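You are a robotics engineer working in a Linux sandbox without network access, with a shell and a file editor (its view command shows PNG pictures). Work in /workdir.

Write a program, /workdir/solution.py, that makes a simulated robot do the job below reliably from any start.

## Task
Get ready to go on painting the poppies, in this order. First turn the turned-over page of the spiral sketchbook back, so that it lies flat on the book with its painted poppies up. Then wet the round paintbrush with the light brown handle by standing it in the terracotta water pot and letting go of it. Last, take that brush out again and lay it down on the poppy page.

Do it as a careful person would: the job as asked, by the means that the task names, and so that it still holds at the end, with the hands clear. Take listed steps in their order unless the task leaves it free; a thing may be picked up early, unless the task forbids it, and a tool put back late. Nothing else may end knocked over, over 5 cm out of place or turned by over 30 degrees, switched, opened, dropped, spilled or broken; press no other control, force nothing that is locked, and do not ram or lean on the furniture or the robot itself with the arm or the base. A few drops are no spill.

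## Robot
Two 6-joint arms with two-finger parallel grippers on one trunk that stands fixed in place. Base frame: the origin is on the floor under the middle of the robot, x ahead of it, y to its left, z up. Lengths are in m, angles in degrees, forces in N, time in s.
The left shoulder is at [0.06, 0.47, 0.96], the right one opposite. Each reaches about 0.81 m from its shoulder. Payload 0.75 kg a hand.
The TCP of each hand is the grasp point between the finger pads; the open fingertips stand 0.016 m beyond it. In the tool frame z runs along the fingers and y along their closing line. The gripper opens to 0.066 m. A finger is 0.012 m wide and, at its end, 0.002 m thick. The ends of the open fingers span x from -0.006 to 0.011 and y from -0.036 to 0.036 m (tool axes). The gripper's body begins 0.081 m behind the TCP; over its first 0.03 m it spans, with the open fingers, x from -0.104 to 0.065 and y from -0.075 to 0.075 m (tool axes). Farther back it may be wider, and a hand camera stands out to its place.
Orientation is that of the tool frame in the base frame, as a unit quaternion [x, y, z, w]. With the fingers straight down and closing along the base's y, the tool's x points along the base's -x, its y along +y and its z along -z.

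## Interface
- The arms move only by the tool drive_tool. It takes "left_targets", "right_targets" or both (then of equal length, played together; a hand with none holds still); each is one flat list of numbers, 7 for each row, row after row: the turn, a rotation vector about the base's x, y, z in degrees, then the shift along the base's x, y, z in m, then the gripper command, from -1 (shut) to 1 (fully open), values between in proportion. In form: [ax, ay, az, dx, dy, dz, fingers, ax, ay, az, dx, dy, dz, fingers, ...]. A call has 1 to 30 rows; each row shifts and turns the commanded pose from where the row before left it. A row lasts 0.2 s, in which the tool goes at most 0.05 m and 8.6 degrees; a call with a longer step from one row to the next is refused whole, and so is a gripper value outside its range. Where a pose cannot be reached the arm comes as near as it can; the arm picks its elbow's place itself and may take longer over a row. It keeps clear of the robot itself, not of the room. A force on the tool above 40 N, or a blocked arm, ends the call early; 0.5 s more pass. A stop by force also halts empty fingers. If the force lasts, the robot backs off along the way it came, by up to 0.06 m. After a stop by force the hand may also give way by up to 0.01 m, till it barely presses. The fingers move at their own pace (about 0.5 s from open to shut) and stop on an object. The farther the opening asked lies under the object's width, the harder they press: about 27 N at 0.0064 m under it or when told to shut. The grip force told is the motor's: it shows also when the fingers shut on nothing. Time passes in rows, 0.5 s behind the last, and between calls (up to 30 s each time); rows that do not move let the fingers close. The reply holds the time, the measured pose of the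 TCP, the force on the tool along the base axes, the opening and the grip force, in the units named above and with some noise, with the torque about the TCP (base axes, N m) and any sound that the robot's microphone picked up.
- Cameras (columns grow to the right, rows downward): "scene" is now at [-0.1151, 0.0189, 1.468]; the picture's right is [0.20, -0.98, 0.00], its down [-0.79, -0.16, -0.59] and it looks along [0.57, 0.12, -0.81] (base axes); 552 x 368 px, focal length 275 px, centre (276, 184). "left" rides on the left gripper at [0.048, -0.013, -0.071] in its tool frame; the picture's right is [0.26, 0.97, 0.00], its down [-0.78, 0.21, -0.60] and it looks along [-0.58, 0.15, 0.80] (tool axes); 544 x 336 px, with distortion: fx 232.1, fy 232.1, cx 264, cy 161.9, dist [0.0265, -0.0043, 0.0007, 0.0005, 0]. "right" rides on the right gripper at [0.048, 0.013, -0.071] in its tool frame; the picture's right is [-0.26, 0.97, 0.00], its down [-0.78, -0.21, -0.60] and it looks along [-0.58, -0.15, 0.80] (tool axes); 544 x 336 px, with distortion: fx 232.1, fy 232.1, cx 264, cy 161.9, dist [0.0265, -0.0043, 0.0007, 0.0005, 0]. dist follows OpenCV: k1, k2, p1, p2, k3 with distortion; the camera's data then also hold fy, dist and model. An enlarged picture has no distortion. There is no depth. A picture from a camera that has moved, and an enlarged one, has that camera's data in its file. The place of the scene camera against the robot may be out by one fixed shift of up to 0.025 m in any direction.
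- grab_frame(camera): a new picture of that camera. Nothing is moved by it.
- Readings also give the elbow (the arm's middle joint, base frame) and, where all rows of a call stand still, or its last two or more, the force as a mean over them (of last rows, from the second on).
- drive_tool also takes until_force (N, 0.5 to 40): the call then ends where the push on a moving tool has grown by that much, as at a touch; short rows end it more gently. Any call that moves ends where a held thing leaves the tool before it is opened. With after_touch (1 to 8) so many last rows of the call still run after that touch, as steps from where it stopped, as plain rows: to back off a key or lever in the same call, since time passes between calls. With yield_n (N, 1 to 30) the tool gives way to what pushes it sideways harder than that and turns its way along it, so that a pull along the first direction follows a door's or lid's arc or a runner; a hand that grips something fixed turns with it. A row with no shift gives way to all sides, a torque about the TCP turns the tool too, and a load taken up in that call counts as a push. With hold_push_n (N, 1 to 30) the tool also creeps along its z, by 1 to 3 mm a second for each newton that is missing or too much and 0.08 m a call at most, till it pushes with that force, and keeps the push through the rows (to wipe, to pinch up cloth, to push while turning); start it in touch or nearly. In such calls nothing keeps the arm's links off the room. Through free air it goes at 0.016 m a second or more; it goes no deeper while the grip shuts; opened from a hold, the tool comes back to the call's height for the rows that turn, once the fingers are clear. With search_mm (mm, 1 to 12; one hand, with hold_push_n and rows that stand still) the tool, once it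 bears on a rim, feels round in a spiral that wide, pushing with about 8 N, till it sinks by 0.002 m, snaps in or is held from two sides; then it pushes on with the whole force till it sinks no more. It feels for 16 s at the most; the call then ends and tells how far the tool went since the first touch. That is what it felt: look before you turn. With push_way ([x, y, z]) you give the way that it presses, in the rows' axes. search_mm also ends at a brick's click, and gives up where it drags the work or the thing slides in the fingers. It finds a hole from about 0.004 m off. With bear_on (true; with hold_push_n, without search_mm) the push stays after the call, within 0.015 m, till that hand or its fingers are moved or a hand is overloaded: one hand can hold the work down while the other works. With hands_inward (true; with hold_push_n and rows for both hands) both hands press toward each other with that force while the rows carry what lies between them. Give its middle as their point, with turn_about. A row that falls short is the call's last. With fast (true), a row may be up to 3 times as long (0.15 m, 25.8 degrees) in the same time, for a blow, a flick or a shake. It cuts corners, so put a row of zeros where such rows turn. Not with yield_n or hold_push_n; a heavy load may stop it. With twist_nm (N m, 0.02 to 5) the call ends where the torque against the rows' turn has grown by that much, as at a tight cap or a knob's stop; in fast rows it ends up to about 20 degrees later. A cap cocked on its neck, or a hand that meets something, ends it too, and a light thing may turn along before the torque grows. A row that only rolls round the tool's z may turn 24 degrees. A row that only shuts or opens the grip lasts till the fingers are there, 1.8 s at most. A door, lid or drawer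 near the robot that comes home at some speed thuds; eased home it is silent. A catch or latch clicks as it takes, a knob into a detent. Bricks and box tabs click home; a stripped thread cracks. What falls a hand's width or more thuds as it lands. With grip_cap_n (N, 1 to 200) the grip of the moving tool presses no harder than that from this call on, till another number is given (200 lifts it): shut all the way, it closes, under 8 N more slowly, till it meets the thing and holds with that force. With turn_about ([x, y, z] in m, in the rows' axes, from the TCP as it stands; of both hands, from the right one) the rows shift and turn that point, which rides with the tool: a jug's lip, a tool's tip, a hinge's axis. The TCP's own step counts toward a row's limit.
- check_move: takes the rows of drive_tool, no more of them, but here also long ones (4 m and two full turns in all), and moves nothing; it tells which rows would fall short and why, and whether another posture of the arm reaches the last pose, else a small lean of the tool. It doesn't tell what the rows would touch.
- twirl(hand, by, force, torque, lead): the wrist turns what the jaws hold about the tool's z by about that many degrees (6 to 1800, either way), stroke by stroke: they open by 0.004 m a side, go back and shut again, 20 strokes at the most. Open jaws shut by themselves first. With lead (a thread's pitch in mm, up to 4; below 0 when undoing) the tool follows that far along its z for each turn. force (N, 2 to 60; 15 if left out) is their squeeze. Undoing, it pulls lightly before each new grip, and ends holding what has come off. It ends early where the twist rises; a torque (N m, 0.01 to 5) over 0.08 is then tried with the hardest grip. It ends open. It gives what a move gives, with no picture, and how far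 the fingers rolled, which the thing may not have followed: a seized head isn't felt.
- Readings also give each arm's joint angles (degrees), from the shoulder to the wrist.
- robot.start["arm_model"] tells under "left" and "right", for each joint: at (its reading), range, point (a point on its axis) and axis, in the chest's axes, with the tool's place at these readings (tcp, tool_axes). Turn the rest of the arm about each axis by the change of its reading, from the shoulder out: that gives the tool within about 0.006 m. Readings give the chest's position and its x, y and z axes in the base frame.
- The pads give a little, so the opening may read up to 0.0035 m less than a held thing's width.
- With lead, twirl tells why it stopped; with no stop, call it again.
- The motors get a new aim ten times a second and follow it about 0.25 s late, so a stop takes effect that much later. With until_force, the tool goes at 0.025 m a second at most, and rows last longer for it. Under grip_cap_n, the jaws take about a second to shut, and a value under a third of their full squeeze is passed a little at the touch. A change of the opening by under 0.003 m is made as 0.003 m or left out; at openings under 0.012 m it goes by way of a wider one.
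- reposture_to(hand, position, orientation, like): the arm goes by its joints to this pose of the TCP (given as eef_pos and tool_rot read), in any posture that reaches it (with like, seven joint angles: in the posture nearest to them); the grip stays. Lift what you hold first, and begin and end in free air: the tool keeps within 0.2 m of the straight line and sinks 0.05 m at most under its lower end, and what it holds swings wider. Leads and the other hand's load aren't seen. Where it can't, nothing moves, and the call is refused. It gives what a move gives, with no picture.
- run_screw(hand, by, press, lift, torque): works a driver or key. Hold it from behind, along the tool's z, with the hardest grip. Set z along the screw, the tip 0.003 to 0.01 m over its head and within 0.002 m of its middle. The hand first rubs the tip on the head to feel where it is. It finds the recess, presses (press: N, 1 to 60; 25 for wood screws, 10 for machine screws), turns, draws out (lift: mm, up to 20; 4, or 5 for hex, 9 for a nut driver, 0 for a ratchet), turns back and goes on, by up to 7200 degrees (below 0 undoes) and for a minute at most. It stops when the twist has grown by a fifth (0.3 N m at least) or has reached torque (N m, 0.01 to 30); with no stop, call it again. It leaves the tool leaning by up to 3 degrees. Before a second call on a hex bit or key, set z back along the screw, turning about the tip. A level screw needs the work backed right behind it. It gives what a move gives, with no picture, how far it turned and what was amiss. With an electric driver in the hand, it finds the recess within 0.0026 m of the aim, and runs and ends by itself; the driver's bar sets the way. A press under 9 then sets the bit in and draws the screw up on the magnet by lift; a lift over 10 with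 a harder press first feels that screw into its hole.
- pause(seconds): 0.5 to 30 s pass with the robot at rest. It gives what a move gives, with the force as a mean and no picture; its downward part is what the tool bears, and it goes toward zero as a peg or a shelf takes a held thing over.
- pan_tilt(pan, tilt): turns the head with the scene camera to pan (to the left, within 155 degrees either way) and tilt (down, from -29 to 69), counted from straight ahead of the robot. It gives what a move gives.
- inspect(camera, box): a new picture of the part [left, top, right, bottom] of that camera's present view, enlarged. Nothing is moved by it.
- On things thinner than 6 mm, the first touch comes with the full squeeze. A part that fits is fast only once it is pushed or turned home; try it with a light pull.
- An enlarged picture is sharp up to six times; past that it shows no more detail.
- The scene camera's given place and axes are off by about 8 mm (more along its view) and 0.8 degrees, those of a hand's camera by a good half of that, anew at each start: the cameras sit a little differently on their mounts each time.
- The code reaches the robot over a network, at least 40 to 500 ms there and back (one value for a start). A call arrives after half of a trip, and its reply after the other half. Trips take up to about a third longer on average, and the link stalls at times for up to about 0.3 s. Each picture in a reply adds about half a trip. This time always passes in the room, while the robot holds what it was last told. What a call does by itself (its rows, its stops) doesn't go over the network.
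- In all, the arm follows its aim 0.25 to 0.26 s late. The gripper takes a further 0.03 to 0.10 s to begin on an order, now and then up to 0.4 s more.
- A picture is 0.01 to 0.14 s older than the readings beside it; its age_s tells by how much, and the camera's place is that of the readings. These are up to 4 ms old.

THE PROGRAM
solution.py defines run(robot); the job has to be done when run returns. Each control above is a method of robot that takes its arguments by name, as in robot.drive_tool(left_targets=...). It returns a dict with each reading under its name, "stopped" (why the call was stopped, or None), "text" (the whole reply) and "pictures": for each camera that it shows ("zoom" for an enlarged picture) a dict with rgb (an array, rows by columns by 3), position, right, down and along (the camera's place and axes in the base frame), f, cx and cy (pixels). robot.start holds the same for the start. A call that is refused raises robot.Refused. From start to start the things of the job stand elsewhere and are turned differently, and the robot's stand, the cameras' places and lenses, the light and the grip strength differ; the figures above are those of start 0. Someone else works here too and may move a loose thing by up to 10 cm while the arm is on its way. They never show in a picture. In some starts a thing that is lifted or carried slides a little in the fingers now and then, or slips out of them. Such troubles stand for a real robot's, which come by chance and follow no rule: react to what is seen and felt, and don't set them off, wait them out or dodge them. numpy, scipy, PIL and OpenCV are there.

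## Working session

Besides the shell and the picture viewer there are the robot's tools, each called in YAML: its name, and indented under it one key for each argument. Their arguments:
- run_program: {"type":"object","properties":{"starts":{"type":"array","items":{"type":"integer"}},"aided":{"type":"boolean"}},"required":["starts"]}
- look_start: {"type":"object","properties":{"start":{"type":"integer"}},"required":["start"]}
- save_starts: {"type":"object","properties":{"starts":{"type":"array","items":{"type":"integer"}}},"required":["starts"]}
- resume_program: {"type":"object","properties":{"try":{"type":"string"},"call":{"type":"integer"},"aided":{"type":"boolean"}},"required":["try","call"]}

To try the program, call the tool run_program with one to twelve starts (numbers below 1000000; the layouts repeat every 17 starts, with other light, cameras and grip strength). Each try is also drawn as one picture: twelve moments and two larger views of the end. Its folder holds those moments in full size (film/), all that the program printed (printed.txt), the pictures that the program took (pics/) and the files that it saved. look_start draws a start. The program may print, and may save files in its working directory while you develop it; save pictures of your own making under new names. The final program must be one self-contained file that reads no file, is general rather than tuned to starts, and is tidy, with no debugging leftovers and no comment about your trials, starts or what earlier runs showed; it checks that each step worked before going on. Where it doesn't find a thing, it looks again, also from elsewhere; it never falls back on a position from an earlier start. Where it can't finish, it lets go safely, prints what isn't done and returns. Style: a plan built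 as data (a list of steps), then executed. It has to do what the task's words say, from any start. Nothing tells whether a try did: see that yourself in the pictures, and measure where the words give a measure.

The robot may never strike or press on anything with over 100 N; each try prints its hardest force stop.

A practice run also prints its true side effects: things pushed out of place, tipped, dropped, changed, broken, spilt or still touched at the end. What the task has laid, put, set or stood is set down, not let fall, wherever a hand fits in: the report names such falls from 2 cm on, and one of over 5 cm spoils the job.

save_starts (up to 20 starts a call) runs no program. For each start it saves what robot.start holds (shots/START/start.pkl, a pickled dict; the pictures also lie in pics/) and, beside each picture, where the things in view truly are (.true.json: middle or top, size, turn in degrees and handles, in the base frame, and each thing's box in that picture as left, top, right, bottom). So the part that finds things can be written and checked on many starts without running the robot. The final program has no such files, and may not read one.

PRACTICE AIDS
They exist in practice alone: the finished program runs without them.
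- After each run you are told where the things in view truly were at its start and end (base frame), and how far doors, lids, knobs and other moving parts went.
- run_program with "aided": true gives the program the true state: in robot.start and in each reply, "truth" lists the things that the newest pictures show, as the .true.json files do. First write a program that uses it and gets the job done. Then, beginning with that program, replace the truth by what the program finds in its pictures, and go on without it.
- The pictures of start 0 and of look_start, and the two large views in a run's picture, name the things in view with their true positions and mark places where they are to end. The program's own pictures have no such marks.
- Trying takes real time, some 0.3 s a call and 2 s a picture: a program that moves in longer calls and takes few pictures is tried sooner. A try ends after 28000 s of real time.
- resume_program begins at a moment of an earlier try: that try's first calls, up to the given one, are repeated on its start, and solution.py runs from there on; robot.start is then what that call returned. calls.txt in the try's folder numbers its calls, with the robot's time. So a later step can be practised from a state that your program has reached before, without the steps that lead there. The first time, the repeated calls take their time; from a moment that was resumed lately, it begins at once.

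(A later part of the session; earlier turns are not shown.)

```bash
cd /workdir && cat src/a_base.py
```

```text
"""Turn the poppy page back, wet the round brush in the pot, and lay it on the page.

The right arm does the work; the left one stays out of the way.  Lengths are in m and
angles in degrees.  A pose is a pair (position, rotation matrix) in the base frame.
"""
from collections import namedtuple
from functools import cache, cached_property
from itertools import product

import cv2
import numpy as np
from scipy.optimize import least_squares
from scipy.spatial.transform import Rotation

UP = np.array([0.0, 0.0, 1.0])


class Trouble(Exception):
    """A step did not go as it should."""


# ---------------------------------------------------------------- geometry

def norm(v):
    return float(np.sqrt(np.dot(v, v)))


def unit(v):
    return np.asarray(v, float) / norm(v)


def cross(a, b):
    return np.array([a[1] * b[2] - a[2] * b[1], a[2] * b[0] - a[0] * b[2], a[0] * b[1] - a[1] * b[0]])


def sin(angle):
    return np.sin(np.radians(angle))


def cos(angle):
    return np.cos(np.radians(angle))


def heading(angle):
    """The level unit vector (or vectors) that far to the left of straight ahead."""
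    return np.stack([cos(angle), sin(angle), np.zeros(np.shape(angle))], -1)


def bearing(v):
    return np.degrees(np.arctan2(v[1], v[0]))


def wrap(angle):
    return (angle + 180) % 360 - 180


def spin(vector):
    """The rotation matrix of a rotation vector."""
    return cv2.Rodrigues(np.radians(np.asarray(vector, float)))[0]


def spin_between(start, end):
    return Rotation.from_matrix(end @ start.T).as_rotvec(degrees=True)


def angle_about(a, b, axis):
    return np.degrees(np.arctan2(cross(a, b) @ axis, a @ b - (a @ axis) * (b @ axis)))


def tool(yaw=0.0, pitch=0.0, roll=0.0):
    """Fingers down, swung forward by pitch, headed by yaw and rolled about themselves."""
    return spin([0, 0, yaw]) @ spin([0, 180 - pitch, 0]) @ spin([0, 0, roll])


def between(a, b, step, turn):
    """Evenly spaced poses after a, up to b."""
    shift, swing = b[0] - a[0], spin_between(a[1], b[1])
    n = int(max(1, np.ceil(norm(shift) / step), np.ceil(norm(swing) / turn)))
    return [(a[0] + shift * k / n, spin(swing * k / n) @ a[1]) for k in range(1, n + 1)]


def shifted(pose, shift):
    return pose[0] + shift, pose[1]


class Kinematics:
    """One arm's six joints, from the model that the robot gives."""

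    JOINTS = [0, 1, 3, 4, 5, 6]

    def __init__(self, start, side):
        model = start["arm_model"][side]
        chest, origin = np.array(start["chest axes"]).T, np.array(start["chest position"])
        self.zero = np.array(model["at"])[self.JOINTS]
        self.limits = np.array(model["range"])[self.JOINTS]
        self.points = np.array(model["point"])[self.JOINTS] @ chest.T + origin
        self.axes = np.array([unit(chest @ model["axis"][j]) for j in self.JOINTS])
        self.tcp = chest @ model["tcp"] + origin
        self.tool = Rotation.from_matrix(chest @ np.array(model["tool_axes"]).T).as_matrix()
        self.shoulder, elbow, wrist = self.points[[1, 2, 4]]
        self.upper, self.fore = elbow - self.shoulder, wrist - elbow
        self.hand = norm(self.tcp - wrist)
        self.reach = norm(self.upper) + norm(self.fore)

    def forward(self, joints):
        rot, pos = np.eye(3), np.zeros(3)
        for axis, point, angle in zip(self.axes, self.points, joints - self.zero):
            turn = spin(axis * angle)
            pos, rot = pos + rot @ (point - turn @ point), rot @ turn
        return rot @ self.tcp + pos, rot @ self.tool

    def slack(self, pose):
        """How much farther the arm could stretch at this pose."""
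        return self.reach - norm(pose[0] - self.hand * pose[1][:, 2] - self.shoulder)

    def inverse(self, pose):
        """The joints for a pose, elbow up and wrist bent downward; None beyond reach."""
        if self.slack(pose) <= 0:
            return None
        a, b, ax = norm(self.upper), norm(self.fore), self.axes
        wrist, wrist0 = pose[0] - self.hand * pose[1][:, 2] - self.shoulder, self.upper + self.fore
        inner = np.degrees(np.arccos(np.clip(
            (a * a + b * b - np.array([wrist0 @ wrist0, wrist @ wrist])) / (2 * a * b), -1, 1)))
        base = angle_about(wrist0, wrist, ax[0])
        elbow = np.sign(angle_about(self.upper, self.fore, ax[2])) * (inner[0] - inner[1])
        turn1, turn3 = spin(ax[0] * base), spin(ax[2] * elbow)
        lift = angle_about(self.upper + turn3 @ self.fore, turn1.T @ wrist, ax[1])
        rest = (turn1 @ spin(ax[1] * lift) @ turn3).T @ pose[1] @ self.tool.T
        bent = angle_about(ax[3], ax[5], ax[4])
        bend = np.sign(bent) * np.degrees(np.arccos(np.clip(rest @ ax[5] @ ax[3], -1, 1))) - bent
        turn5 = spin(ax[4] * bend)
        twist = angle_about(turn5 @ ax[5], rest @ ax[5], ax[3])
        roll = angle_about(ax[4], (spin(ax[3] * twist) @ turn5).T @ rest @ ax[4], ax[5])
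        return wrap(self.zero + [base, lift, elbow, twist, bend, roll])


# ---------------------------------------------------------------- the arms

FULL_OPENING = 0.066


class Arm:
    """Drives one arm.  Its poses are the true ones: readings corrected by the joints' offsets."""

    def __init__(self, robot, side):
        self.robot, self.side = robot, side
        self.kin = Kinematics(robot.start, side)
        self.offsets = np.zeros(6)
        self.grip = 1.0
        self._read(robot.start)
        self.aim = self.reading

    def _read(self, reply):
        def get(name):
            return np.array(reply[f"{self.side}_{name}"])
        self.reading = get("eef_pos"), Rotation.from_quat(get("tool_rot")).as_matrix()
        self.joints = get("joint angles")[Kinematics.JOINTS]
        self.force, self.width = get("ft_force"), float(get("width"))

    def corrected(self, pose, joints, offsets):
        """Where something on the hand is that is read at pose."""
        read, true = self.kin.forward(joints), self.kin.forward(joints + offsets)
        turn = true[1] @ read[1].T
        return true[0] + turn @ (pose[0] - read[0]), turn @ pose[1]

    @property
    def pose(self):
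        return self.corrected(self.reading, self.joints, self.offsets)

    def ease(self, poses):
        """How well the arm gets through these poses: under 0 not at all, from 1 on easily."""
        worst, last = 1.0, None
        for pose in poses:
            joints = self.kin.inverse(pose)
            if joints is None:
                return -1.0
            joints = joints - self.offsets
            room = np.minimum(joints - self.kin.limits[:, 0], self.kin.limits[:, 1] - joints).min()
            worst = min(worst, (self.kin.slack(pose) - 0.004) / 0.02, (room - 5) / 10, (joints[4] - 13) / 15)
            if worst < 0 or (last is not None and np.abs(joints - last).max() > 120):
                return -1.0
            last = joints
        return worst

    def _aim_for(self, pose):
        joints = self.kin.inverse(pose)
        if joints is None:
            raise Trouble("a pose is out of reach")
        return self.kin.forward(joints - self.offsets)

    def _play(self, aims, still=1, **options):
        rows = []
        for aim in aims:
            for part in between(self.aim, aim, 0.045, 8.0):
                rows.append([*spin_between(self.aim[1], part[1]), *(part[0] - self.aim[0]), self.grip])
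                self.aim = part
        rows += [[0.0] * 6 + [self.grip]] * still
        for first in range(0, len(rows), 30):
            flat = [float(value) for row in rows[first:first + 30] for value in row]
            reply = self.robot.drive_tool(**{f"{self.side}_targets": flat}, **options)
            self._read(reply)
            if reply["stopped"]:
                self.aim = self.reading
                raise Trouble(f"the {self.side} arm was stopped: {reply['stopped']}")
        if norm(self.aim[0] - self.reading[0]) > 0.03 or norm(spin_between(self.aim[1], self.reading[1])) > 6:
            self.aim = self.reading

    def follow(self, poses, step=0.02, turn=5.0):
        """Go through the poses along straight lines."""
        path = [self.pose]
        for pose in poses:
            path += between(path[-1], pose, step, turn)
        self._play([self._aim_for(pose) for pose in path[1:]])

    def travel(self, pose, clear):
        """Swing the joints to a pose, raised at the shoulder until clear approves of the way."""
        start, end = self.joints + self.offsets, self.kin.inverse(pose)
        if end is None:
            raise Trouble("a pose is out of reach")
        count = int(max(2, np.abs(end - start).max() / 6, norm(pose[0] - self.pose[0]) / 0.03))
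        for rise in range(0, 40, 2):
            way = np.linspace(start, end, count + 1) - [0, rise, 0, 0, 0, 0]
            if clear([self.kin.forward(joints) for joints in way]):
                return self._play([self.kin.forward(joints - self.offsets) for joints in [*way, end]])
        raise Trouble("the arm finds no clear way")

    def nudge(self, shift, step=0.01):
        """Shift the aim, so that the arm's lag stays made up for."""
        self._play(between(self.aim, shifted(self.aim, shift), step, 5.0))

    def settle(self, pose, within=0.002):
        """Make up for the soft joints' lag until the hand stands at the pose."""
        goal = self._aim_for(pose)
        for _ in range(5):
            miss, twist = goal[0] - self.reading[0], spin_between(self.reading[1], goal[1])
            if norm(miss) < within and norm(twist) < 1.5:
                return
            lead = self.aim[0] + 0.9 * miss - goal[0]
            lead *= min(1.0, 0.02 / max(norm(lead), 1e-9))
            self._play([(goal[0] + lead, spin(0.6 * twist) @ self.aim[1])])

    def touch_down(self, pose):
        """Sink in ever shorter steps until the hand rests on what it should meet at pose."""
        goal, halts = self._aim_for(pose), 0
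        self.follow([shifted(pose, 0.02 * UP)])
        for _ in range(25):
            miss, twist = goal[0] - self.reading[0], spin_between(self.reading[1], goal[1])
            step, before = max(-0.6 * miss[2], 0.002), self.reading[0][2]
            self._play([(self.aim[0] + [0.6 * miss[0], 0.6 * miss[1], -step], spin(0.4 * twist) @ self.aim[1])], still=0)
            halts = halts + 1 if before - self.reading[0][2] < 0.0005 and miss[2] > -0.005 else 0
            DEV["log"]("  down", (goal[0] - self.reading[0]) * 1000, "lead", (self.aim[0] - self.reading[0]) * 1000, "F", self.force)  # DEV
            if halts == 2 or self.reading[0][2] < goal[0][2] - 0.005:
                return
        raise Trouble("the hand does not get down")

    def open_to(self, width):
        self.grip = min(2 * width / FULL_OPENING - 1, 1.0)
        self._play([], still=2)

    def wait(self, seconds):
        self._read(self.robot.pause(seconds=seconds))
```

```bash
cd /workdir && cat src/b_cam.py
```

```text
# ---------------------------------------------------------------- pictures

BLACK = (-3.0, 0.0, 0.0)


def tones(rgb):
    """Log brightness, red against blue, and green against both."""
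    log = np.log(rgb.astype(np.float32) + 8)
    return np.stack([log.mean(-1), log[..., 0] - log[..., 2], log[..., 1] - (log[..., 0] + log[..., 2]) / 2], -1)


def ramp(values, zero, one):
    return np.clip((values - zero) / (one - zero), 0, 1)


def blur(image, sigma):
    return cv2.GaussianBlur(image, (0, 0), sigma)


def lookup(image, pixels, outside=0):
    flat = np.clip(pixels.reshape(-1, 2), -10, 10000).astype(np.float32)
    padded = np.zeros((-(-len(flat) // 1024), 1024, 2), np.float32)
    padded.reshape(-1, 2)[:len(flat)] = flat
    values = cv2.remap(image, padded, None, cv2.INTER_LINEAR, borderValue=outside)
    return values.reshape((-1,) + image.shape[2:])[:len(flat)].reshape(pixels.shape[:-1] + image.shape[2:])


class View:
    """A picture without distortion, and the pose of its camera (as given, and as corrected)."""

    def __init__(self, picture):
        self.rgb = np.ascontiguousarray(picture["rgb"])
        self.f = np.array([picture["f"], picture.get("fy", picture["f"])])
        self.centre = np.array([picture["cx"], picture["cy"]]) - 0.5
        if picture.get("dist") is not None:
            lens = np.array([[self.f[0], 0, self.centre[0]], [0, self.f[1], self.centre[1]], [0, 0, 1]])
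            self.rgb = cv2.undistort(self.rgb, lens, np.asarray(picture["dist"], float))
        axes = np.column_stack([picture["right"], picture["down"], picture["along"]])
        self.given = np.asarray(picture["position"], float), Rotation.from_matrix(axes).as_matrix()
        self.pos, self.rot = self.given

    @cached_property
    def tone(self):
        """The tones against those of the picture's palest parts: the table and the paper."""
        tone, pale = tones(self.rgb), self.rgb.min(-1)
        return tone - np.median(tone[pale >= np.percentile(pale, 70)], 0)

    def project(self, points):
        local = (np.asarray(points) - self.pos) @ self.rot
        return local[..., :2] / np.maximum(local[..., 2:], 1e-4) * self.f + self.centre

    def on_plane(self, pixels, height):
        flat = (np.asarray(pixels, float) - self.centre) / self.f
        rays = np.concatenate([flat, np.ones_like(flat[..., :1])], -1) @ self.rot.T
        return self.pos + rays * (height - self.pos[2]) / np.minimum(rays[..., 2:], -1e-6)

    def sample(self, points):
        """The tones in which the points show; those outside the picture are black."""
        return lookup(self.tone, self.project(points), BLACK)

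    def across(self, points, along):
        """Unit vectors square to the lines of sight to the points and to a direction."""
        sideways = np.cross(points - self.pos, along)
        return sideways / np.linalg.norm(sideways, axis=-1, keepdims=True)


CELL = 0.0015  # a pixel of the view from above


def disk(radius):
    return cv2.getStructuringElement(cv2.MORPH_ELLIPSE, (2 * int(round(radius / CELL)) + 1,) * 2)


class Overhead(View):
    """The scene camera's pictures joined into one that looks straight down on the table."""

    def __init__(self, views, area, height):
        (x0, x1), (y0, y1) = area
        eye, shape = views[0].pos, (int((x1 - x0) / CELL), int((y1 - y0) / CELL))
        super().__init__(dict(rgb=np.zeros(shape + (3,), np.float32), position=eye, f=(eye[2] - height) / CELL,
                              cx=(y1 - eye[1]) / CELL, cy=(x1 - eye[0]) / CELL,
                              right=[0, -1, 0], down=[-1, 0, 0], along=[0, 0, -1]))
        self.height = height
        self.points = self.on_plane(np.indices(shape)[::-1].transpose(1, 2, 0), height)
        weights = np.zeros(shape, np.float32)
        for view in views:
            inner = np.pad(np.ones(np.subtract(view.rgb.shape[:2], 4), np.uint8), 2)
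            pixels = view.project(self.points)
            weight = lookup(np.minimum(cv2.distanceTransform(inner, cv2.DIST_C, 3), 10), pixels)
            self.rgb += lookup(view.rgb, pixels) * weight[..., None]
            weights += weight
        self.rgb /= np.maximum(weights, 1e-6)[..., None]
        self.seen = weights > 0.5

    @cached_property
    def things(self):
        """Where something bulky hides the pale table, or the table ends."""
        tone = blur(self.tone, 1)
        odd = ((tone[..., 0] < -0.55) | (tone[..., 1] > 0.35) | (tone[..., 2] < -0.14)).astype(np.uint8)
        odd = cv2.morphologyEx(odd, cv2.MORPH_CLOSE, disk(0.003))
        bulky = cv2.morphologyEx(odd, cv2.MORPH_OPEN, disk(0.011))
        return (odd & cv2.dilate(bulky, disk(0.012)) > 0) | ~self.seen


def finger_mask(view):
    """The black fingers and the border of a hand camera's picture."""
    light = blur(view.rgb.max(2), 1)
    dark = cv2.morphologyEx((light < 0.42 * np.percentile(light, 85)).astype(np.uint8),
                            cv2.MORPH_OPEN, np.ones((7, 7), np.uint8))
    dark[:2] = dark[-2:] = dark[:, :2] = dark[:, -2:] = 1
    return cv2.dilate(dark, np.ones((9, 9), np.uint8)) > 0


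class Marks:
    """The paint marks on the bare table, by which a hand camera tells where it is."""

    PATCH = 12  # pixels from a mark to the edge of its patch

    def __init__(self, overhead, raised):
        self.overhead = overhead
        self.texture = self._texture(overhead.rgb, overhead.seen)
        taken = cv2.dilate((overhead.things | raised).astype(np.uint8), np.ones((2 * self.PATCH + 3,) * 2, np.uint8),
                           borderType=cv2.BORDER_CONSTANT, borderValue=1)
        strength = sum(cv2.cornerMinEigenVal(np.ascontiguousarray(self.texture[..., k]), self.PATCH)
                       for k in range(3)) * (taken == 0)
        self.cells = []
        while len(self.cells) < 700 and strength.max() > 1e-6:
            self.cells.append(cv2.minMaxLoc(strength)[3])
            cv2.circle(strength, self.cells[-1], self.PATCH, 0, -1)

    @staticmethod
    def _texture(image, seen):
        weight = seen.astype(np.float32)
        tone = tones(image) * np.float32([0.5, 1, 1.5]) * weight[..., None]
        fine, coarse = (blur(tone, sigma) / np.maximum(blur(weight, sigma), 1e-3)[..., None] for sigma in (1, 5.3))
        return np.clip(fine - coarse, -0.12, 0.12) * weight[..., None]

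    def _match(self, view, radius):
        top_view, half, reach = self.overhead, self.PATCH, int(radius / CELL)
        pixels = view.project(top_view.points)
        coarseness = ((top_view.points - view.pos) ** 2).sum(2) / (view.pos[2] - top_view.height) / view.f[0]
        seen = (lookup((~finger_mask(view)).astype(np.float32), pixels) > 0.98) & (coarseness < 0.007)
        texture = self._texture(lookup(view.rgb, pixels), seen)
        cover = cv2.blur(seen.astype(np.float32), (2 * half + 1,) * 2, borderType=cv2.BORDER_CONSTANT)
        whole = (cover > 0.9).astype(np.uint8)
        near = cv2.dilate(whole, disk(radius / 2))
        pairs = []
        for x, y in (cell for cell in self.cells if near[cell[::-1]]):
            left, top = max(x - half - reach, 0), max(y - half - reach, 0)
            fit = cv2.matchTemplate(texture[top:y + half + reach + 1, left:x + half + reach + 1],
                                    self.texture[y - half:y + half + 1, x - half:x + half + 1], cv2.TM_CCOEFF_NORMED)
            rows, columns = fit.shape
            _, best, _, (i, j) = cv2.minMaxLoc(fit, whole[top + half:, left + half:][:rows, :columns].copy())
            if best > 0.55 and 0 < i < columns - 1 and 0 < j < rows - 1 and best >= fit[j - 1:j + 2, i - 1:i + 2].max():
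                di, dj = (0.5 * (a - c) / min(a - 2 * b + c, -1e-6)
                          for a, b, c in (fit[j, i - 1:i + 2], fit[j - 1:j + 2, i]))
                pairs.append([left + half + i + di, top + half + j + dj, x, y])
        places = top_view.on_plane(np.reshape(pairs, (-1, 2, 2)), top_view.height)
        return view.project(places[:, 0]), places[:, 1]

    def locate(self, view):
        """The pixels at which a hand camera sees marks, and those marks; None if it sees too few."""
        def misses(error):
            view.pos, view.rot = start[0] + error[3:] * 0.03, spin(error[:3] * 4.5) @ start[1]
            return view.project(marks) - pixels

        start, error = (view.pos, view.rot), np.zeros(6)
        for radius, allowed in ((0.06, 4.8), (0.015, 1.8), (0.006, 1.2)):
            pixels, marks = self._match(view, radius)
            if len(marks) < 12:
                return None
            flat = view.on_plane(pixels, self.overhead.height)
            good = cv2.estimateAffine2D(np.float32(flat[:, :2]), np.float32(marks[:, :2]),
                                        ransacReprojThreshold=allowed / 400)[1].ravel() > 0
            for _ in range(2):
                error = least_squares(lambda e: np.r_[misses(e)[good].ravel() * 2.4 / allowed, e],
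                                      error, loss="cauchy").x
                good = np.linalg.norm(misses(error), axis=1) < allowed
        return (pixels[good], marks[good]) if good.sum() >= max(12, 0.6 * len(good)) else None


# The corners of the open fingertips in the tool frame, and the way each juts out in the picture.
FINGER_CORNERS = [([0.0092, -0.0333, 0.016], [0.3, -1.0]), ([0.0092, 0.0333, 0.016], [-1.0, -1.0]),
                  ([-0.0007, -0.0333, 0.016], [1.0, -0.1]), ([-0.0007, 0.0333, 0.016], [-1.0, 0.3])]

Sighting = namedtuple("Sighting", "view joints reading pixels marks")


class Eyes:
    """The scene camera and the working hand's camera, brought into line with that arm."""

    # Expected errors: joints, hand camera (turn, shift), scene camera (turn, shift), table height.
    SPREAD = np.repeat([2.0, 0.5, 0.004, 0.8, 0.016, 0.03], [6, 3, 3, 3, 3, 1])
    PLAY = np.repeat([0.2, 0.001], 3)  # what the hand's pose may be off by besides, at each sighting

    def __init__(self, robot, arm):
        self.robot, self.arm = robot, arm
        self.errors = np.zeros(len(self.SPREAD))
        self.wide = None

    def aim_head(self, pan, tilt):
        self.robot.pan_tilt(pan=pan, tilt=tilt)
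        self.wide = View(self.robot.grab_frame(camera="scene")["pictures"]["scene"])

    def place_scene(self, view, errors=None):
        errors = self.errors if errors is None else errors
        view.pos, view.rot = view.given[0] + errors[15:18], spin(errors[12:15]) @ view.given[1]
        return view

    def place_hand(self, view, joints, errors=None):
        errors = self.errors if errors is None else errors
        pos, rot = view.given
        view.pos, view.rot = self.arm.corrected((pos + rot @ errors[9:12], rot @ spin(errors[6:9])), joints, errors[:6])
        return view

    def _zoom(self, camera, wide, pixels, least):
        """An enlarged picture of a camera's view that holds these pixels."""
        size = np.array(wide.rgb.shape[1::-1], float)
        low, high = np.clip(pixels.min(0), 0, size), np.clip(pixels.max(0), 0, size)
        half = size / 2 * min(max(((high - low) / size).max(), least), 1.0)
        middle = np.clip((low + high) / 2, half, size - half)
        box = [int(round(value)) for value in (*(middle - half), *(middle + half))]
        return View(self.robot.inspect(camera=camera, box=box)["pictures"]["zoom"])

    def scene(self, centre, radius):
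        """The scene camera's enlarged picture of a ball of room."""
        wide = self.place_scene(self.wide)
        rim = centre + radius * np.vstack([wide.rot.T[:2], -wide.rot.T[:2]])
        return self.place_scene(self._zoom("scene", wide, wide.project(rim), 1 / 6))

    def scene_tiles(self, area, height):
        """Enlarged pictures of the scene camera that cover a level area."""
        wide = self.place_scene(self.wide)
        size = np.array(wide.rgb.shape[1::-1], float)
        corners = np.clip(wide.project([[x, y, height] for x, y in product(*area)]), 0, size)
        low, high = corners.min(0), corners.max(0)
        counts = np.ceil((high - low) / (size * wide.f[0] / 800)).astype(int)
        span = (high - low) / counts
        return [self.place_scene(self._zoom("scene", wide, low + span * [[i - 0.03, j - 0.03], [i + 1.03, j + 1.03]], 1 / 6))
                for i, j in product(*map(range, counts))]

    def hand(self):
        view = View(self.robot.grab_frame(camera=self.arm.side)["pictures"][self.arm.side])
        return self.place_hand(view, self.arm.joints)

    @staticmethod
    def _in_tool(sighting, errors):
        """The sighting's view, its camera placed in the tool frame."""
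        view, (tcp, axes) = sighting.view, sighting.reading
        pos, rot = view.given
        view.pos, view.rot = axes.T @ (pos + rot @ errors[9:12] - tcp), axes.T @ rot @ spin(errors[6:9])
        return view

    def _finger_pixels(self, sightings):
        """Where the fingertips' corners show, in the outline that is dark in all the pictures."""
        light = np.max([s.view.rgb.max(2) / np.percentile(s.view.rgb.max(2), 85) for s in sightings], 0)
        light = cv2.resize(np.float32(light), None, fx=4, fy=4, interpolation=cv2.INTER_CUBIC)
        _, labels, sizes, _ = cv2.connectedComponentsWithStats((light < 0.63).astype(np.uint8))
        dark = (np.argwhere((light < 0.63) & (sizes[labels, cv2.CC_STAT_AREA] > 50000))[:, ::-1] + 0.5) / 4 - 0.5
        view, found = self._in_tool(sightings[0], 0 * self.errors), []
        for corner, way in FINGER_CORNERS:
            pixel = view.project(corner) if len(found) < 2 else (
                found[-2] + view.project(corner) - view.project(FINGER_CORNERS[len(found) - 2][0]))
            for radius in ((45, 10) if len(found) < 2 else (10,)):
                near = dark[np.linalg.norm(dark - pixel, axis=1) < radius]
                pixel = near[np.argmax(near @ way)] if len(near) else pixel
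            found.append(pixel)
        return np.array(found)

    def calibrate(self, sightings, height):
        """Fit all the errors to the sightings; gives the table's height, or None if they do not agree."""
        fingers, corners = self._finger_pixels(sightings), np.array([c for c, _ in FINGER_CORNERS])
        scene, count = self.wide, len(self.SPREAD)
        scene.pos, scene.rot = scene.given
        in_scene = [scene.project(s.marks) for s in sightings]

        def misses(scaled):
            errors = scaled[:count] * self.SPREAD
            self.place_scene(scene, errors)
            parts = [np.mean([self._in_tool(s, errors).project(corners) for s in sightings], 0) - fingers]
            for sighting, pixels, play in zip(sightings, in_scene, scaled[count:].reshape(-1, 6) * self.PLAY):
                view = self.place_hand(sighting.view, sighting.joints, errors)
                view.pos, view.rot = view.pos + play[3:], spin(play[:3]) @ view.rot
                parts.append(view.project(scene.on_plane(pixels, height + errors[18])) - sighting.pixels)
            return np.concatenate(parts).ravel()

        fit = least_squares(lambda scaled: np.r_[misses(scaled) / 0.7, scaled], np.zeros(count + 6 * len(sightings)))
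        misfit = np.sqrt(np.mean(misses(fit.x) ** 2))
        DEV["log"]("misfit", misfit, "errors", fit.x[:count], "play", np.abs(fit.x[count:]).max(), "fingers", misses(fit.x)[:8])  # DEV
        if misfit > 0.6 or np.abs(fit.x[:count]).max() > 5:
            return None
        self.errors = fit.x[:count] * self.SPREAD
        self.arm.offsets = self.errors[:6]
        return height + self.errors[18]
```

```bash
cd /workdir && cat src/c_find.py
```

```text
# ---------------------------------------------------------------- finding things

def climb(score, start, spread, rounds=9, count=400):
    """The parameters near start that score best, and their score; score rates many sets at once."""
    random = np.random.default_rng(0)
    best, spread = np.array(start, float), np.array(spread, float)
    for _ in range(rounds):
        tries = np.vstack([best, best + spread * random.standard_normal((count, len(best)))])
        scores = score(tries)
        best, spread = tries[scores.argmax()], 0.68 * spread
    return best, float(scores.max())


def best_strokes(overhead, image, rate, height, count):
    """The places and headings of the best-rated straight things in an image like the overhead view.

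    rate gets the image turned so that the heading runs to the right, and gives a rating of each
    pixel for that heading, and maybe one for the opposite heading.
    """
    size, found = int(np.hypot(*image.shape[:2])), []
    for angle in range(0, 180, 3):
        turn = cv2.getRotationMatrix2D((image.shape[1] / 2, image.shape[0] / 2), -90 - angle, 1)
        turn[:, 2] += size / 2 - np.array(image.shape[1::-1]) / 2
        for side, rating in enumerate(rate(cv2.warpAffine(image, turn, (size, size)))):
            _, best, _, pixel = cv2.minMaxLoc(rating)
            place = overhead.on_plane(cv2.invertAffineTransform(turn) @ [*pixel, 1], height)
            found.append((best, place, angle + 180 * side))
    chosen = []
    for _, place, angle in sorted(found, key=lambda entry: -entry[0]):
        if all(norm(place - other) > 0.02 or abs(wrap(angle - way)) > 15 for other, way in chosen):
            chosen.append((place, angle))
    return chosen[:count]


def box_mean(image, length, width=CELL):
    return cv2.blur(image, (int(length / CELL) | 1, int(width / CELL) | 1))


def moved(image, right=0.0, down=0.0):
    """Each pixel takes the value of the one that far to its right and below it."""
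    return np.roll(image, (-round(down / CELL), -round(right / CELL)), (0, 1))


class Book(namedtuple("Book", "hinge yaw angle")):
    """The middle of the spiral's axis, the heading from there across the book, and the page's turn."""

    LENGTH, WIDTH, PAGE = 0.297, 0.2115, 0.217
    AXIS, TOP = 0.011, 0.0145  # above the table
    OFF_AXIS = 0.004  # of the page's plane

    @property
    def along(self):
        """The way along the spiral that leads away from the robot."""
        way = heading(self.yaw + 90)
        return way * np.sign(way[0])

    def outward(self, angle):
        """The way from the spiral to the page's free edge, with the page turned by angle."""
        return np.multiply.outer(cos(angle), heading(self.yaw)) + np.multiply.outer(sin(angle), UP)

    def point(self, out, along, angle=0.0):
        """A point of the page when it is turned by angle."""
        return (self.hinge + np.multiply.outer(out, self.outward(angle)) + np.multiply.outer(along, self.along)
                + self.OFF_AXIS * self.outward(angle + 90))

    def covers(self, points, margin=0.0):
        out, along = (points - self.hinge) @ heading(self.yaw), (points - self.hinge) @ self.along
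        return (np.abs(along) < self.LENGTH / 2 + margin) & (out > -0.012 - margin) & (out < self.PAGE + margin)

    def distance(self, points):
        """How far the points are from the book and from its page."""
        def from_sheet(angle, below):
            axes = np.column_stack([self.outward(angle), self.along, self.outward(angle + 90)])
            local = (points - self.point(0, 0, angle)) @ axes
            nearest = np.clip(local, [-0.012, -self.LENGTH / 2, -below], [self.PAGE, self.LENGTH / 2, 0])
            return np.linalg.norm(local - nearest, axis=-1)
        return np.minimum(from_sheet(0.0, self.TOP), from_sheet(self.angle, 0.0))


def outline_score(view, hinge, yaw, angle, width):
    """How clearly a sheet's three free edges show; hinge, yaw and angle hold many cases."""
    outs, alongs, half = np.linspace(0.025, width - 0.008, 14), np.linspace(-0.14, 0.14, 14), Book.LENGTH / 2
    ones, zeros = np.ones(14), np.zeros(14)
    edge = np.column_stack([np.r_[outs, outs, width * ones], np.r_[half * ones, -half * ones, alongs]])
    normal = np.column_stack([np.r_[zeros, zeros, ones], np.r_[ones, -ones, zeros]])
    outward = cos(angle)[:, None] * heading(yaw) + sin(angle)[:, None] * UP
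    face = -sin(angle)[:, None] * heading(yaw) + cos(angle)[:, None] * UP
    axes, origin = np.stack([outward, heading(yaw + 90)], 1), (hinge + Book.OFF_AXIS * face)[:, None]
    total = 0
    for step in (0.0015, 0.004):
        inside, outside = (view.sample(origin + (edge + side * step * normal) @ axes) for side in (-1, 1))
        step_up = np.linalg.norm((inside - outside) * [1, 1, 2], axis=-1)
        total += (step_up / (step_up + 0.08) * ramp(inside[..., 0], -0.7, -0.35)).mean(1) / 2
    return total


def poppy_share(view, book):
    """The share of the book's top that shows red."""
    out, along = np.meshgrid(np.linspace(0.02, 0.2, 60), np.linspace(-0.135, 0.135, 80))
    tone = view.sample(book.point(out, along))
    return float(np.mean((tone[..., 1] > 0.35) & (tone[..., 2] < -0.15)))


def find_book(overhead):
    """The sketchbook by its spiral and its edges; None if it does not show."""
    def rate(wire):
        stripe = box_mean(wire, 0.28, 0.018)
        return [stripe - np.maximum(moved(stripe, down=0.026), moved(stripe, down=-0.026))]

    def hinges(tries):
        return np.column_stack([tries[:, :2], np.full(len(tries), overhead.height + Book.AXIS)])

    def shut(tries):
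        return outline_score(overhead, hinges(tries), tries[:, 2], 0 * tries[:, 2], Book.WIDTH)

    def turned(tries):
        return shut(tries) + outline_score(overhead, hinges(tries), tries[:, 2], tries[:, 3], Book.PAGE)

    light = np.ascontiguousarray(overhead.tone[..., 0])
    paper = cv2.morphologyEx(light, cv2.MORPH_CLOSE, disk(0.012))
    wire = np.clip(paper - light, 0, 0.6) * (paper > -0.4)
    fits = [climb(shut, [*place[:2], angle + side], [0.005, 0.005, 1.5])
            for place, angle in best_strokes(overhead, wire, rate, overhead.height + Book.TOP, 2) for side in (90, -90)]
    best, score = max(fits, key=lambda fit: fit[1])
    DEV["book"] = [round(f[1], 2) for f in fits]  # DEV
    if score < 0.4:
        return None
    book = Book(hinges(best[None])[0], wrap(best[2]), 0.0)
    if poppy_share(overhead, book) > 0.01:
        return book
    tries = np.array([[*best, angle] for angle in np.arange(92, 172, 0.5)])
    best, score = climb(turned, tries[turned(tries).argmax()], [0.001, 0.001, 0.3, 1.0], rounds=5)
    DEV["book"] += [round(score, 2)]  # DEV
    return Book(hinges(best[None])[0], wrap(best[2]), best[3])


class Pot(namedtuple("Pot", "foot")):
    """The middle of the water pot's foot."""

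    PROFILE = np.array([[0.0, 0.035], [0.008, 0.043], [0.02, 0.049], [0.035, 0.051], [0.05, 0.0505],
                        [0.065, 0.048], [0.08, 0.045], [0.089, 0.047]])  # heights and radii
    HEIGHT, MOUTH, FLOOR = 0.089, 0.041, 0.009

    def distance(self, points):
        local = points - self.foot
        radius = np.interp(local[..., 2], [0.05, self.HEIGHT], [0.051, 0.047])
        return np.hypot(np.maximum(np.hypot(local[..., 0], local[..., 1]) - radius, 0),
                        np.maximum(local[..., 2] - self.HEIGHT, 0))


def terracotta(tone):
    return ramp(tone[..., 1], 0.2, 0.6) * ramp(tone[..., 2], 0.06, 0.01)


def pot_outline(view, foot):
    """Points of the pot's outline in a view, from its foot, and the ways out of the outline there."""
    heights = np.linspace(0, Pot.PROFILE[-1, 0], 23)
    rings = (heights[:, None, None] * UP
             + np.interp(heights, *Pot.PROFILE.T)[:, None, None] * heading(np.arange(0, 360, 4))).reshape(-1, 3)
    sight = foot + Pot.HEIGHT / 2 * UP - view.pos
    first = view.across(foot, view.rot[:, 0] + 0.1 * view.rot[:, 1])
    turns = np.arange(0, 360, 7.5)[:, None]
    ways = cos(turns) * first + sin(turns) * unit(cross(sight, first))
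    rays = foot + rings - view.pos
    return rings[(ways @ (rays / (rays @ sight)[:, None]).T).argmax(1)], ways


def fit_pot(views, foot, spread):
    """The pot near foot by its outline, and the share of that outline that shows."""
    def score(tries):
        feet, total = np.column_stack([tries, np.full(len(tries), foot[2])])[:, None], 0
        for view, (points, ways) in zip(views, outlines):
            for step in (0.002, 0.005):
                inside, outside = (terracotta(view.sample(feet + points + side * step * ways)) for side in (-1, 1))
                total += (inside - outside).mean(1) / 2 / len(views)
        return total

    outlines = [pot_outline(view, foot) for view in views]
    best, share = climb(score, foot[:2], [spread, spread], count=200)
    return Pot(np.r_[best, foot[2]]), share


def find_pot(overhead):
    """The terracotta pot anywhere on the table; None if it does not show."""
    blobs = blur(terracotta(blur(overhead.tone, 1)).astype(np.float32), 0.025 / CELL)
    fits = []
    for _ in range(3):
        pixel = cv2.minMaxLoc(blobs)[3]
        cv2.circle(blobs, pixel, int(0.08 / CELL), 0, -1)
        middle = overhead.on_plane(pixel, overhead.height + Pot.HEIGHT / 2)
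        fits.append(fit_pot([overhead], middle - Pot.HEIGHT / 2 * UP, 0.015))
    pot, share = max(fits, key=lambda fit: fit[1])
    DEV["pot"] = [round(f[1], 2) for f in fits]  # DEV
    return pot if share > 0.5 else None


# A part of the brush: from where to where it runs, its radius, and the range of its tones in light and shade.
Band = namedtuple("Band", "start end radius low high")


class Brush(namedtuple("Brush", "tip way")):
    """The tip of the bristles, and the way from there along the handle."""

    LENGTH, RADIUS = 0.164, 0.0035
    BANDS = [Band(0.005, 0.016, 0.0026, (-2.0, 0.0, 0.0), (-1.0, 0.55, 0.1)),  # bristles
             Band(0.020, 0.041, 0.0029, (-1.6, 0.5, 0.09), (-0.45, 1.1, 0.22)),  # ferrule
             Band(0.045, 0.108, 0.0033, (-1.2, 0.48, -0.02), (-0.35, 1.1, 0.09)),  # handle
             Band(0.113, 0.146, 0.0024, (-0.5, 0.0, -0.01), (0.1, 0.13, 0.02)),  # its white band
             Band(0.151, 0.162, 0.0017, (-1.0, 0.38, -0.02), (-0.35, 0.9, 0.07))]  # its end

    def at(self, distance):
        return self.tip + np.multiply.outer(distance, self.way)

    @property
    def middle(self):
        return self.at(self.LENGTH / 2)

    @property
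    def points(self):
        return self.at(np.linspace(0, self.LENGTH, 12))

    def in_tool(self, pose):
        return Brush((self.tip - pose[0]) @ pose[1], self.way @ pose[1])

    def in_base(self, pose):
        return Brush(pose[0] + pose[1] @ self.tip, pose[1] @ self.way)

    @classmethod
    def lying(cls, middle, angle):
        return cls(middle - cls.LENGTH / 2 * heading(angle), heading(angle))


def contrast(a, b):
    difference = (a - b) * np.float32([0.6, 1.0, 2.0])
    return np.sqrt((difference * difference).sum(-1))


def likeness(tone, band):
    return ramp(contrast(tone, np.clip(tone, np.float32(band.low), np.float32(band.high))), 0.2, 0)


def brush_score(view, tips, ways, hidden=0.0):
    """How well the view bears out each of many brushes, but for a hidden length from the tip."""
    def scores(distances, band):
        line = tips[:, None] + distances[:, None] * ways[:, None]
        left, inner_left, inner_right, right = (view.sample(line + offset * across) for offset in (
            -band.radius - 0.0018, -0.35 * band.radius, 0.35 * band.radius, band.radius + 0.0018))
        inner = (inner_left + inner_right) / 2
        like, edges = likeness(inner, band), np.minimum(contrast(left, inner_left), contrast(right, inner_right))
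        return like * edges / (edges + 0.15) - 0.3 * (1 - like) * ramp(inner[..., 0], -1.6, -1.2)

    sights = tips + Brush.LENGTH / 2 * ways - view.pos
    across, total = view.across(tips[:, None], ways[:, None]), 0
    for band in Brush.BANDS:
        start = max(band.start, hidden)
        if start < band.end:
            distances = np.linspace(start, band.end, 2 + int((band.end - start) / 0.005))
            total += scores(distances, band).mean(1) * np.clip(band.end - start, 0.025, 0.045) / Brush.LENGTH
    for beyond, band in ((-0.003, Brush.BANDS[0]), (Brush.LENGTH + 0.003, Brush.BANDS[-1])):
        total -= 0.08 * np.maximum(scores(np.array([beyond]), band)[:, 0], 0)
    aslant = np.linalg.norm(np.cross(sights, ways), axis=1) / np.linalg.norm(sights, axis=1)
    return total * ramp(aslant, 0.1, 0.5)


def fit_lying(views, brush, spread):
    """A brush that lies level, near the given one and at its height, and its score."""
    def brushes(tries):
        ways = heading(tries[:, 2])
        return np.column_stack([tries[:, :2], np.full(len(tries), middle[2])]) - Brush.LENGTH / 2 * ways, ways

    middle = brush.middle
    best, score = climb(lambda tries: sum(brush_score(view, *brushes(tries)) for view in views),
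                        [*middle[:2], bearing(brush.way)], [spread, spread, 600 * spread], count=600)
    return Brush(*(part[0] for part in brushes(best[None]))), score


def find_lying(overhead, height):
    """The likeliest brushes lying at about that height, each with its score, the best first."""
    def rate(turned):
        ratings = [0, 0]
        for band, layer in zip(bands, cv2.split(turned)):
            stripe = layer - np.maximum(moved(layer, down=0.006), moved(layer, down=-0.006))
            gain = box_mean(stripe + 0.2 * layer, band.end - band.start) * np.clip(band.end - band.start, 0.025, 0.045)
            for side in (0, 1):
                ratings[side] += moved(gain, right=(1 - 2 * side) * (band.start + band.end - Brush.LENGTH) / 2)
        return ratings

    bands = Brush.BANDS[:4]
    layers = cv2.merge([np.float32(likeness(overhead.tone, band)) for band in bands])
    fits = [fit_lying([overhead], Brush.lying(place, angle), 0.002)
            for place, angle in best_strokes(overhead, layers, rate, height, 5)]
    return sorted(fits, key=lambda fit: -fit[1])


def fit_standing(views, pot):
    """The brush with its tip on the pot's floor and its handle against the rim, and its score."""
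    def brushes(tries):
        tips = pot.foot + tries[:, :3] + Pot.FLOOR * UP
        rims = pot.foot + Pot.HEIGHT * UP + heading(tries[:, 3]) * (Pot.MOUTH - 0.002 + tries[:, 4:])
        return tips, (rims - tips) / np.linalg.norm(rims - tips, axis=1, keepdims=True)

    def score(tries):
        doubt = (tries[:, 2] ** 2 + tries[:, 4] ** 2) * 400 + 4 * np.maximum(np.hypot(*tries[:, :2].T) - 0.04, 0)
        return sum(brush_score(view, *brushes(tries), hidden=0.07) for view in views) - doubt

    floor = np.arange(-0.04, 0.041, 0.005)
    tries = np.array([[x, y, 0, angle, 0] for x, y in product(floor, floor) if np.hypot(x, y) < 0.041
                      for angle in range(0, 360, 3)])
    best, score = max((climb(score, start, [0.003, 0.003, 0.002, 2, 0.002]) for start in tries[np.argsort(-score(tries))[:4]]),
                      key=lambda fit: fit[1])
    return Brush(*(part[0] for part in brushes(best[None]))), score


def fit_held(views, pose, hold):
    """The brush in the tool frame, which may have slid or turned between the fingers, and its score."""
    def holds(tries):
        ways = cos(tries[:, :1]) * hold.way + sin(tries[:, :1]) * square
        return pinch + tries[:, 2:3] * square + tries[:, 3:] * [0, 1, 0] - (distance + tries[:, 1:2]) * ways, ways

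    def score(tries):
        tips, ways = holds(tries)
        doubt = 0.0008 * np.abs(tries[:, 0]) + 1.2 * np.abs(tries[:, 1]) + 800 * (tries[:, 2:] ** 2).sum(1)
        return sum(brush_score(view, pose[0] + tips @ pose[1].T, ways @ pose[1].T) for view in views) - doubt

    distance, square = (FINGERTIP - 0.005 * UP - hold.tip) @ hold.way, cross([0, 1, 0], hold.way)
    pinch = hold.at(distance)
    tries = np.array([[turn, slide, 0, 0] for turn in np.arange(-60, 61, 1.0) for slide in np.arange(-0.04, 0.041, 0.004)])
    best, score = climb(score, tries[score(tries).argmax()], [1.0, 0.003, 0.002, 0.002])
    DEV["held"] = best  # DEV
    return Brush(*(part[0] for part in holds(best[None]))), score
```

```bash
cd /workdir && cat src/d_plan.py
```

```text
# ---------------------------------------------------------------- choosing poses

FINGERTIP = np.array([0.0045, 0.0, 0.016])  # the middle between the fingers' ends, in the tool frame
BRUSH_OPENING, POT_OPENING = 0.022, 0.03
HANDLE = 0.135  # from the brush's tip to where it is held for the pot
RAISED = 115.0  # the page's turn at which the right hand takes it over from the left
PLATE_FRONT, PLATE_TOP = 0.18, 0.84  # of the plate on which the robot's arms stand


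def box_points(xs, ys, zs, step=0.02):
    return list(product(*(np.linspace(low, high, 1 + int(np.ceil((high - low) / step))) for low, high in (xs, ys, zs))))


# The hand behind its fingers, in the tool frame: rail, camera, motor, camera bracket, wrist.
PALM = np.array(box_points((-0.02, 0.02), (-0.077, 0.077), (-0.095, -0.069))
                + box_points((0.04, 0.065), (0.0, 0.026), (-0.09, -0.067))
                + box_points((-0.04, 0.03), (-0.027, 0.027), (-0.14, -0.095), 0.03)
                + box_points((-0.113, -0.06), (-0.023, 0.023), (-0.13, -0.085), 0.027)
                + box_points((-0.035, 0.035), (-0.035, 0.035), (-0.22, -0.16), 0.035))


@cache
def finger_points(width):
    """The corners of the tapering fingers' cross-sections, in the tool frame."""
    return np.array([[x, side * (width / 2 + y), FINGERTIP[2] - back]
                     for back in np.arange(0, 0.062, 0.01) for side in (-1, 1)
                     for x in (-0.001 - 0.43 * back, 0.01 + 0.34 * back) for y in (0, 0.002 + 0.43 * back)])


def carried(poses, points):
    """Points of the tool frame in the base frame, for each of the poses."""
    return np.array([pos for pos, _ in poses])[:, None] + points @ np.array([rot.T for _, rot in poses])


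def apart(a, b):
    """How far two poses are from each other, a turn counted by what it does 0.1 m from the TCP."""
    return norm(a[0] - b[0]) + 0.07 * np.linalg.norm(a[1] - b[1])


def lowest(pose, points):
    return pose[0][2] + (points @ pose[1][2]).min()


def pose_with(point, place, rot):
    """The pose of that orientation that brings a point of the tool frame to a place."""
    return place - rot @ point, rot


def axes_from(z, y):
    """The axes with that z, and a y as near to the given one as it can be."""
    y = unit(y - (y @ z) * z)
    return np.column_stack([cross(y, z), y, z])


def holding(hold, brush, swing):
    """The pose that has the held brush in that place, the hand swung round it from above by swing."""
    rot = spin(brush.way * swing) @ axes_from(brush.way, -UP) @ axes_from(hold.way, UP).T
    return pose_with(hold.tip, brush.tip, rot)


def hold_at(distance, tilt, side, depth):
    """A brush between the fingers, that far from their ends, as seen from the tool frame.

    It is held at a distance from its tip, with the fingers tilted toward the bristles, and
    those on the camera's side (1) or the other (-1).
    """
    way = -np.array([side * cos(tilt), 0, sin(tilt)])
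    return Brush(FINGERTIP - depth * UP - distance * way, way)


Option = namedtuple("Option", "merit poses")


class Room:
    """The table with the book and the pot on it, and the other things as far as they show."""

    def __init__(self, overhead, book, pot):
        self.overhead, self.table, self.book, self.pot = overhead, overhead.height, book, pot
        others = (overhead.things & ~book.covers(overhead.points, 0.015)).astype(np.uint8)
        outline, ways = pot_outline(overhead, pot.foot)
        cv2.fillConvexPoly(others, overhead.project(pot.foot + outline + 0.012 * ways).astype(np.int32), 0)
        self.others = cv2.dilate(others, disk(0.003)).astype(np.float32)

    def surface(self, point):
        return self.table + (Book.TOP if self.book.covers(point) else 0.0)

    def gap(self, points):
        plate = np.maximum(points[..., 0] - PLATE_FRONT, points[..., 2] - PLATE_TOP)
        return min(gaps.min() for gaps in (points[..., 2] - self.table, plate,
                                           self.pot.distance(points), self.book.distance(points)))

    def hidden(self, points):
        """The share of the points that the scene camera cannot see against the bare table."""
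        return lookup(self.overhead.things.astype(np.float32), self.overhead.project(points)).mean()

    def hits(self, points):
        """How many points may be inside other things: all the way down from them hides the table."""
        points = points[points[..., 2] < self.table + 0.18]
        if not len(points):
            return 0
        plumb = points - np.multiply.outer([0, 1 / 3, 2 / 3, 1], (points[:, 2:] - self.table) * UP)
        return int((lookup(self.others, self.overhead.project(plumb)).min(0) > 0.5).sum())

    def usable(self, arm, options, width, caution=0.6):
        """The options that the arm can carry out without touching the pot or the book, the best first.

        Other things in the way count against an option, and starting where the arm is counts for it.
        """
        rated, here = [], arm.pose
        for merit, poses in options:
            ease = arm.ease(poses)
            if ease < 0:
                continue
            palm, fingers = carried(poses, PALM), carried(poses, finger_points(width))
            gap = min(self.gap(palm), self.pot.distance(fingers).min())
            if gap < 0.004 or (self.book.covers(fingers, 0.002) & (fingers[..., 2] < self.table + Book.TOP / 2)).any():
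                continue
            merit += ease + 2 * min(gap / 0.018, 1) + 3 * max(1 - apart(here, poses[0]) / 0.05, 0)
            rated.append(Option(merit - caution * np.sqrt(self.hits(np.concatenate([palm, fingers], 1))), poses))
        return sorted(rated, key=lambda option: -option.merit)


def page_lifts(book):
    """Ways to put the shut fingers under the page's free edge and to raise it."""
    for along, slew in product((0, 0.03, 0.06, -0.03), (0, -15, 15)):
        rot = tool(book.yaw + slew, 60)
        under, *arc = (pose_with(FINGERTIP, book.point(0.18, along, angle) + below * book.outward(angle + 90), rot)
                       for angle, below in zip(np.linspace(book.angle, RAISED, 6), (0.04, 0.025, 0.015, 0.01, 0.005, 0.005)))
        yield Option(-abs(slew) / 30 - 10 * abs(along), [shifted(under, -0.07 * rot[:, 2]), under, *arc])


def page_sweeps(book):
    """Ways to take the raised page's near edge between the open fingers and bring it down to the book."""
    fingers = finger_points(FULL_OPENING)
    for slew, tilt, reach in product((-35, -25, -15, -5, 10), (30, 38), (0.14, 0.12, 0.1)):
        poses = []
        for share in np.linspace(0, 1, 13):
            angle = book.angle * (1 - share)
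            way = cos(tilt) * heading(bearing(book.along) + slew * share) - sin(tilt) * UP
            rot = axes_from(way, -book.outward(angle + 20 * share + 90))
            overlap = 0.021 + FULL_OPENING / 2 * abs(rot[:, 1] @ book.along)
            place = book.point(0.178 + (reach - 0.178) * share, overlap - Book.LENGTH / 2, angle)
            pose = pose_with(FINGERTIP, place, rot)
            poses.append(shifted(pose, max(book.point(0, 0)[2] + 0.007 - lowest(pose, fingers), 0) * UP))
        merit = 20 * reach - abs(slew + 12) / 25 - (tilt - 30) / 10
        yield Option(merit, [shifted(poses[0], -0.07 * poses[0][1][:, 2]), *poses, shifted(poses[-1], -0.037 * book.along)])


def from_above(pose, surface):
    """A pose over the place, and the pose in which the fingertips meet the surface there."""
    down = shifted(pose, (surface - lowest(pose, finger_points(0.012))) * UP)
    return [shifted(down, 0.06 * UP), down]


def lying_grasps(brush):
    """Any way to take a lying brush; upright and near its middle is best."""
    for distance, tilt, swing, side in product(np.arange(0.03, 0.15, 0.022), range(-45, 46, 9),
                                               (0, -6, 6, -12, 12), (1, -1)):
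        merit = -abs(tilt) / 45 - (swing / 10) ** 2 - 8 * abs(distance - 0.075)
        pose = holding(hold_at(distance, tilt, side, 0.005), brush, swing)
        yield Option(merit, from_above(pose, brush.tip[2] - Brush.RADIUS))


def handle_grasps(brush, tilts=(20, 14, 26), swings=(0, -5, 5)):
    """The ways to take a lying brush that let it be stood in the pot."""
    for tilt, swing in product(tilts, swings):
        pose = holding(hold_at(HANDLE, tilt, 1, 0.005), brush, swing)
        yield Option(-abs(tilt - 20) / 20 - (swing / 7) ** 2, from_above(pose, brush.tip[2] - Brush.RADIUS))


def free_spots(room, around):
    """Brushes that would lie on the bare table with room around them; near a place and in view is best."""
    for dx, dy in product(np.arange(-0.3, 0.11, 0.025), np.arange(-0.25, 0.16, 0.025)):
        middle = np.array([around[0] + dx, around[1] + dy, room.table + Brush.RADIUS])
        for angle in range(0, 360, 15):
            spot = Brush.lying(middle, angle)
            zone = spot.at(np.linspace(-0.015, Brush.LENGTH + 0.015, 12))[:, None] + np.outer(
                [-0.025, 0, 0.025], heading(angle + 90))
            if room.pot.distance(zone).min() > 0.005 and not room.book.covers(zone, 0.005).any() and not room.hits(zone):
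                yield -3 * norm(middle - around) - 2 * room.hidden(spot.points), spot


def restings(arm, room, brush):
    """Ways to take the brush and lay it down again where its handle can be taken well."""
    grasps = room.usable(arm, lying_grasps(brush), BRUSH_OPENING)[:60]
    spots = [(merit + option.merit, spot) for merit, spot in free_spots(room, brush.middle)
             for option in room.usable(arm, handle_grasps(spot, (20,), (0,)), BRUSH_OPENING)]
    best = None
    for merit, spot in sorted(spots, key=lambda entry: -entry[0])[:150]:
        turn = spin(UP * (bearing(spot.way) - bearing(brush.way)))
        for grasp in grasps:
            if best and merit + grasp.merit + 3 <= best.merit:
                break
            poses = [(spot.tip + turn @ (pos - brush.tip), turn @ rot) for pos, rot in grasp.poses]
            for option in room.usable(arm, [Option(merit + grasp.merit, poses)], BRUSH_OPENING):
                if not best or option.merit > best.merit:
                    best = Option(option.merit, grasp.poses + poses)
    return best


def dips(pot, hold, eye):
    """Ways to bring the held brush down into the pot and to lean it against the rim."""
    off_centre, above_floor, off_rim = 0.028, 0.004, 0.006
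    depth = Pot.HEIGHT - Pot.FLOOR - above_floor
    lean = np.degrees(np.arctan2(off_centre + Pot.MOUTH - off_rim, depth))
    for angle, swing in product(range(0, 360, 15), (0, -20, 20, -40, 40)):
        tip = pot.foot + (Pot.FLOOR + above_floor) * UP - off_centre * heading(angle)
        low = [holding(hold, Brush(tip, sin(tilt) * heading(angle) + cos(tilt) * UP), swing) for tilt in (12, lean)]
        merit = abs(sin(angle - bearing(pot.foot - eye))) - abs(swing) / 40
        yield Option(merit, [shifted(low[0], (depth + 0.03) * low[0][1] @ hold.way), *low])


def standing_grasps(brush, pot):
    """Ways to take the brush that leans in the pot, stand it more upright and draw it out."""
    for distance, tilt, swing, side in product((HANDLE, HANDLE + 0.01), (20, 10, 30, 0, -15),
                                               range(-90, 91, 15), (1, -1)):
        hold = hold_at(distance, tilt, side, 0.0075)
        pose = holding(hold, brush, swing)
        upright = sin(15) * heading(bearing(brush.way)) + cos(15) * UP
        raised = holding(hold, Brush(brush.tip + 0.004 * UP, upright), swing)
        inward = (pot.foot - brush.tip) * [1, 1, 0]
        merit = -abs(tilt - 20) / 20 - abs(swing) / 45 - 40 * (distance - HANDLE) - 0.5 * (side < 0)
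        yield Option(merit, [shifted(pose, -0.05 * pose[1][:, 2]), pose, raised,
                             shifted(raised, inward + (Pot.HEIGHT + 0.015) * UP)])


def page_spots(book):
    """Brushes that would lie well within the page; the farther from its edges the better."""
    for out, along, angle in product((0.11, 0.13), (0, -0.025, -0.05), range(0, 360, 15)):
        spot = Brush.lying(book.point(out, along) + Brush.RADIUS * UP, angle)
        merit = sum(book.covers(spot.points, -margin).all() for margin in (0.035, 0.045, 0.055, 0.065)) / 2
        if book.covers(spot.points, -0.025).all():
            yield merit, spot


def layings(hold, spots):
    """Ways to lay the held brush down in one of the spots, as low as the fingers allow."""
    for (merit, spot), swing in product(spots, (0, -10, 10, -20, 20)):
        pose = holding(hold, spot, swing)
        rise = max(spot.tip[2] - Brush.RADIUS - lowest(pose, finger_points(0.012)), 0)
        yield Option(merit - abs(swing) / 20, [shifted(pose, (rise + 0.05) * UP), shifted(pose, rise * UP)])
```

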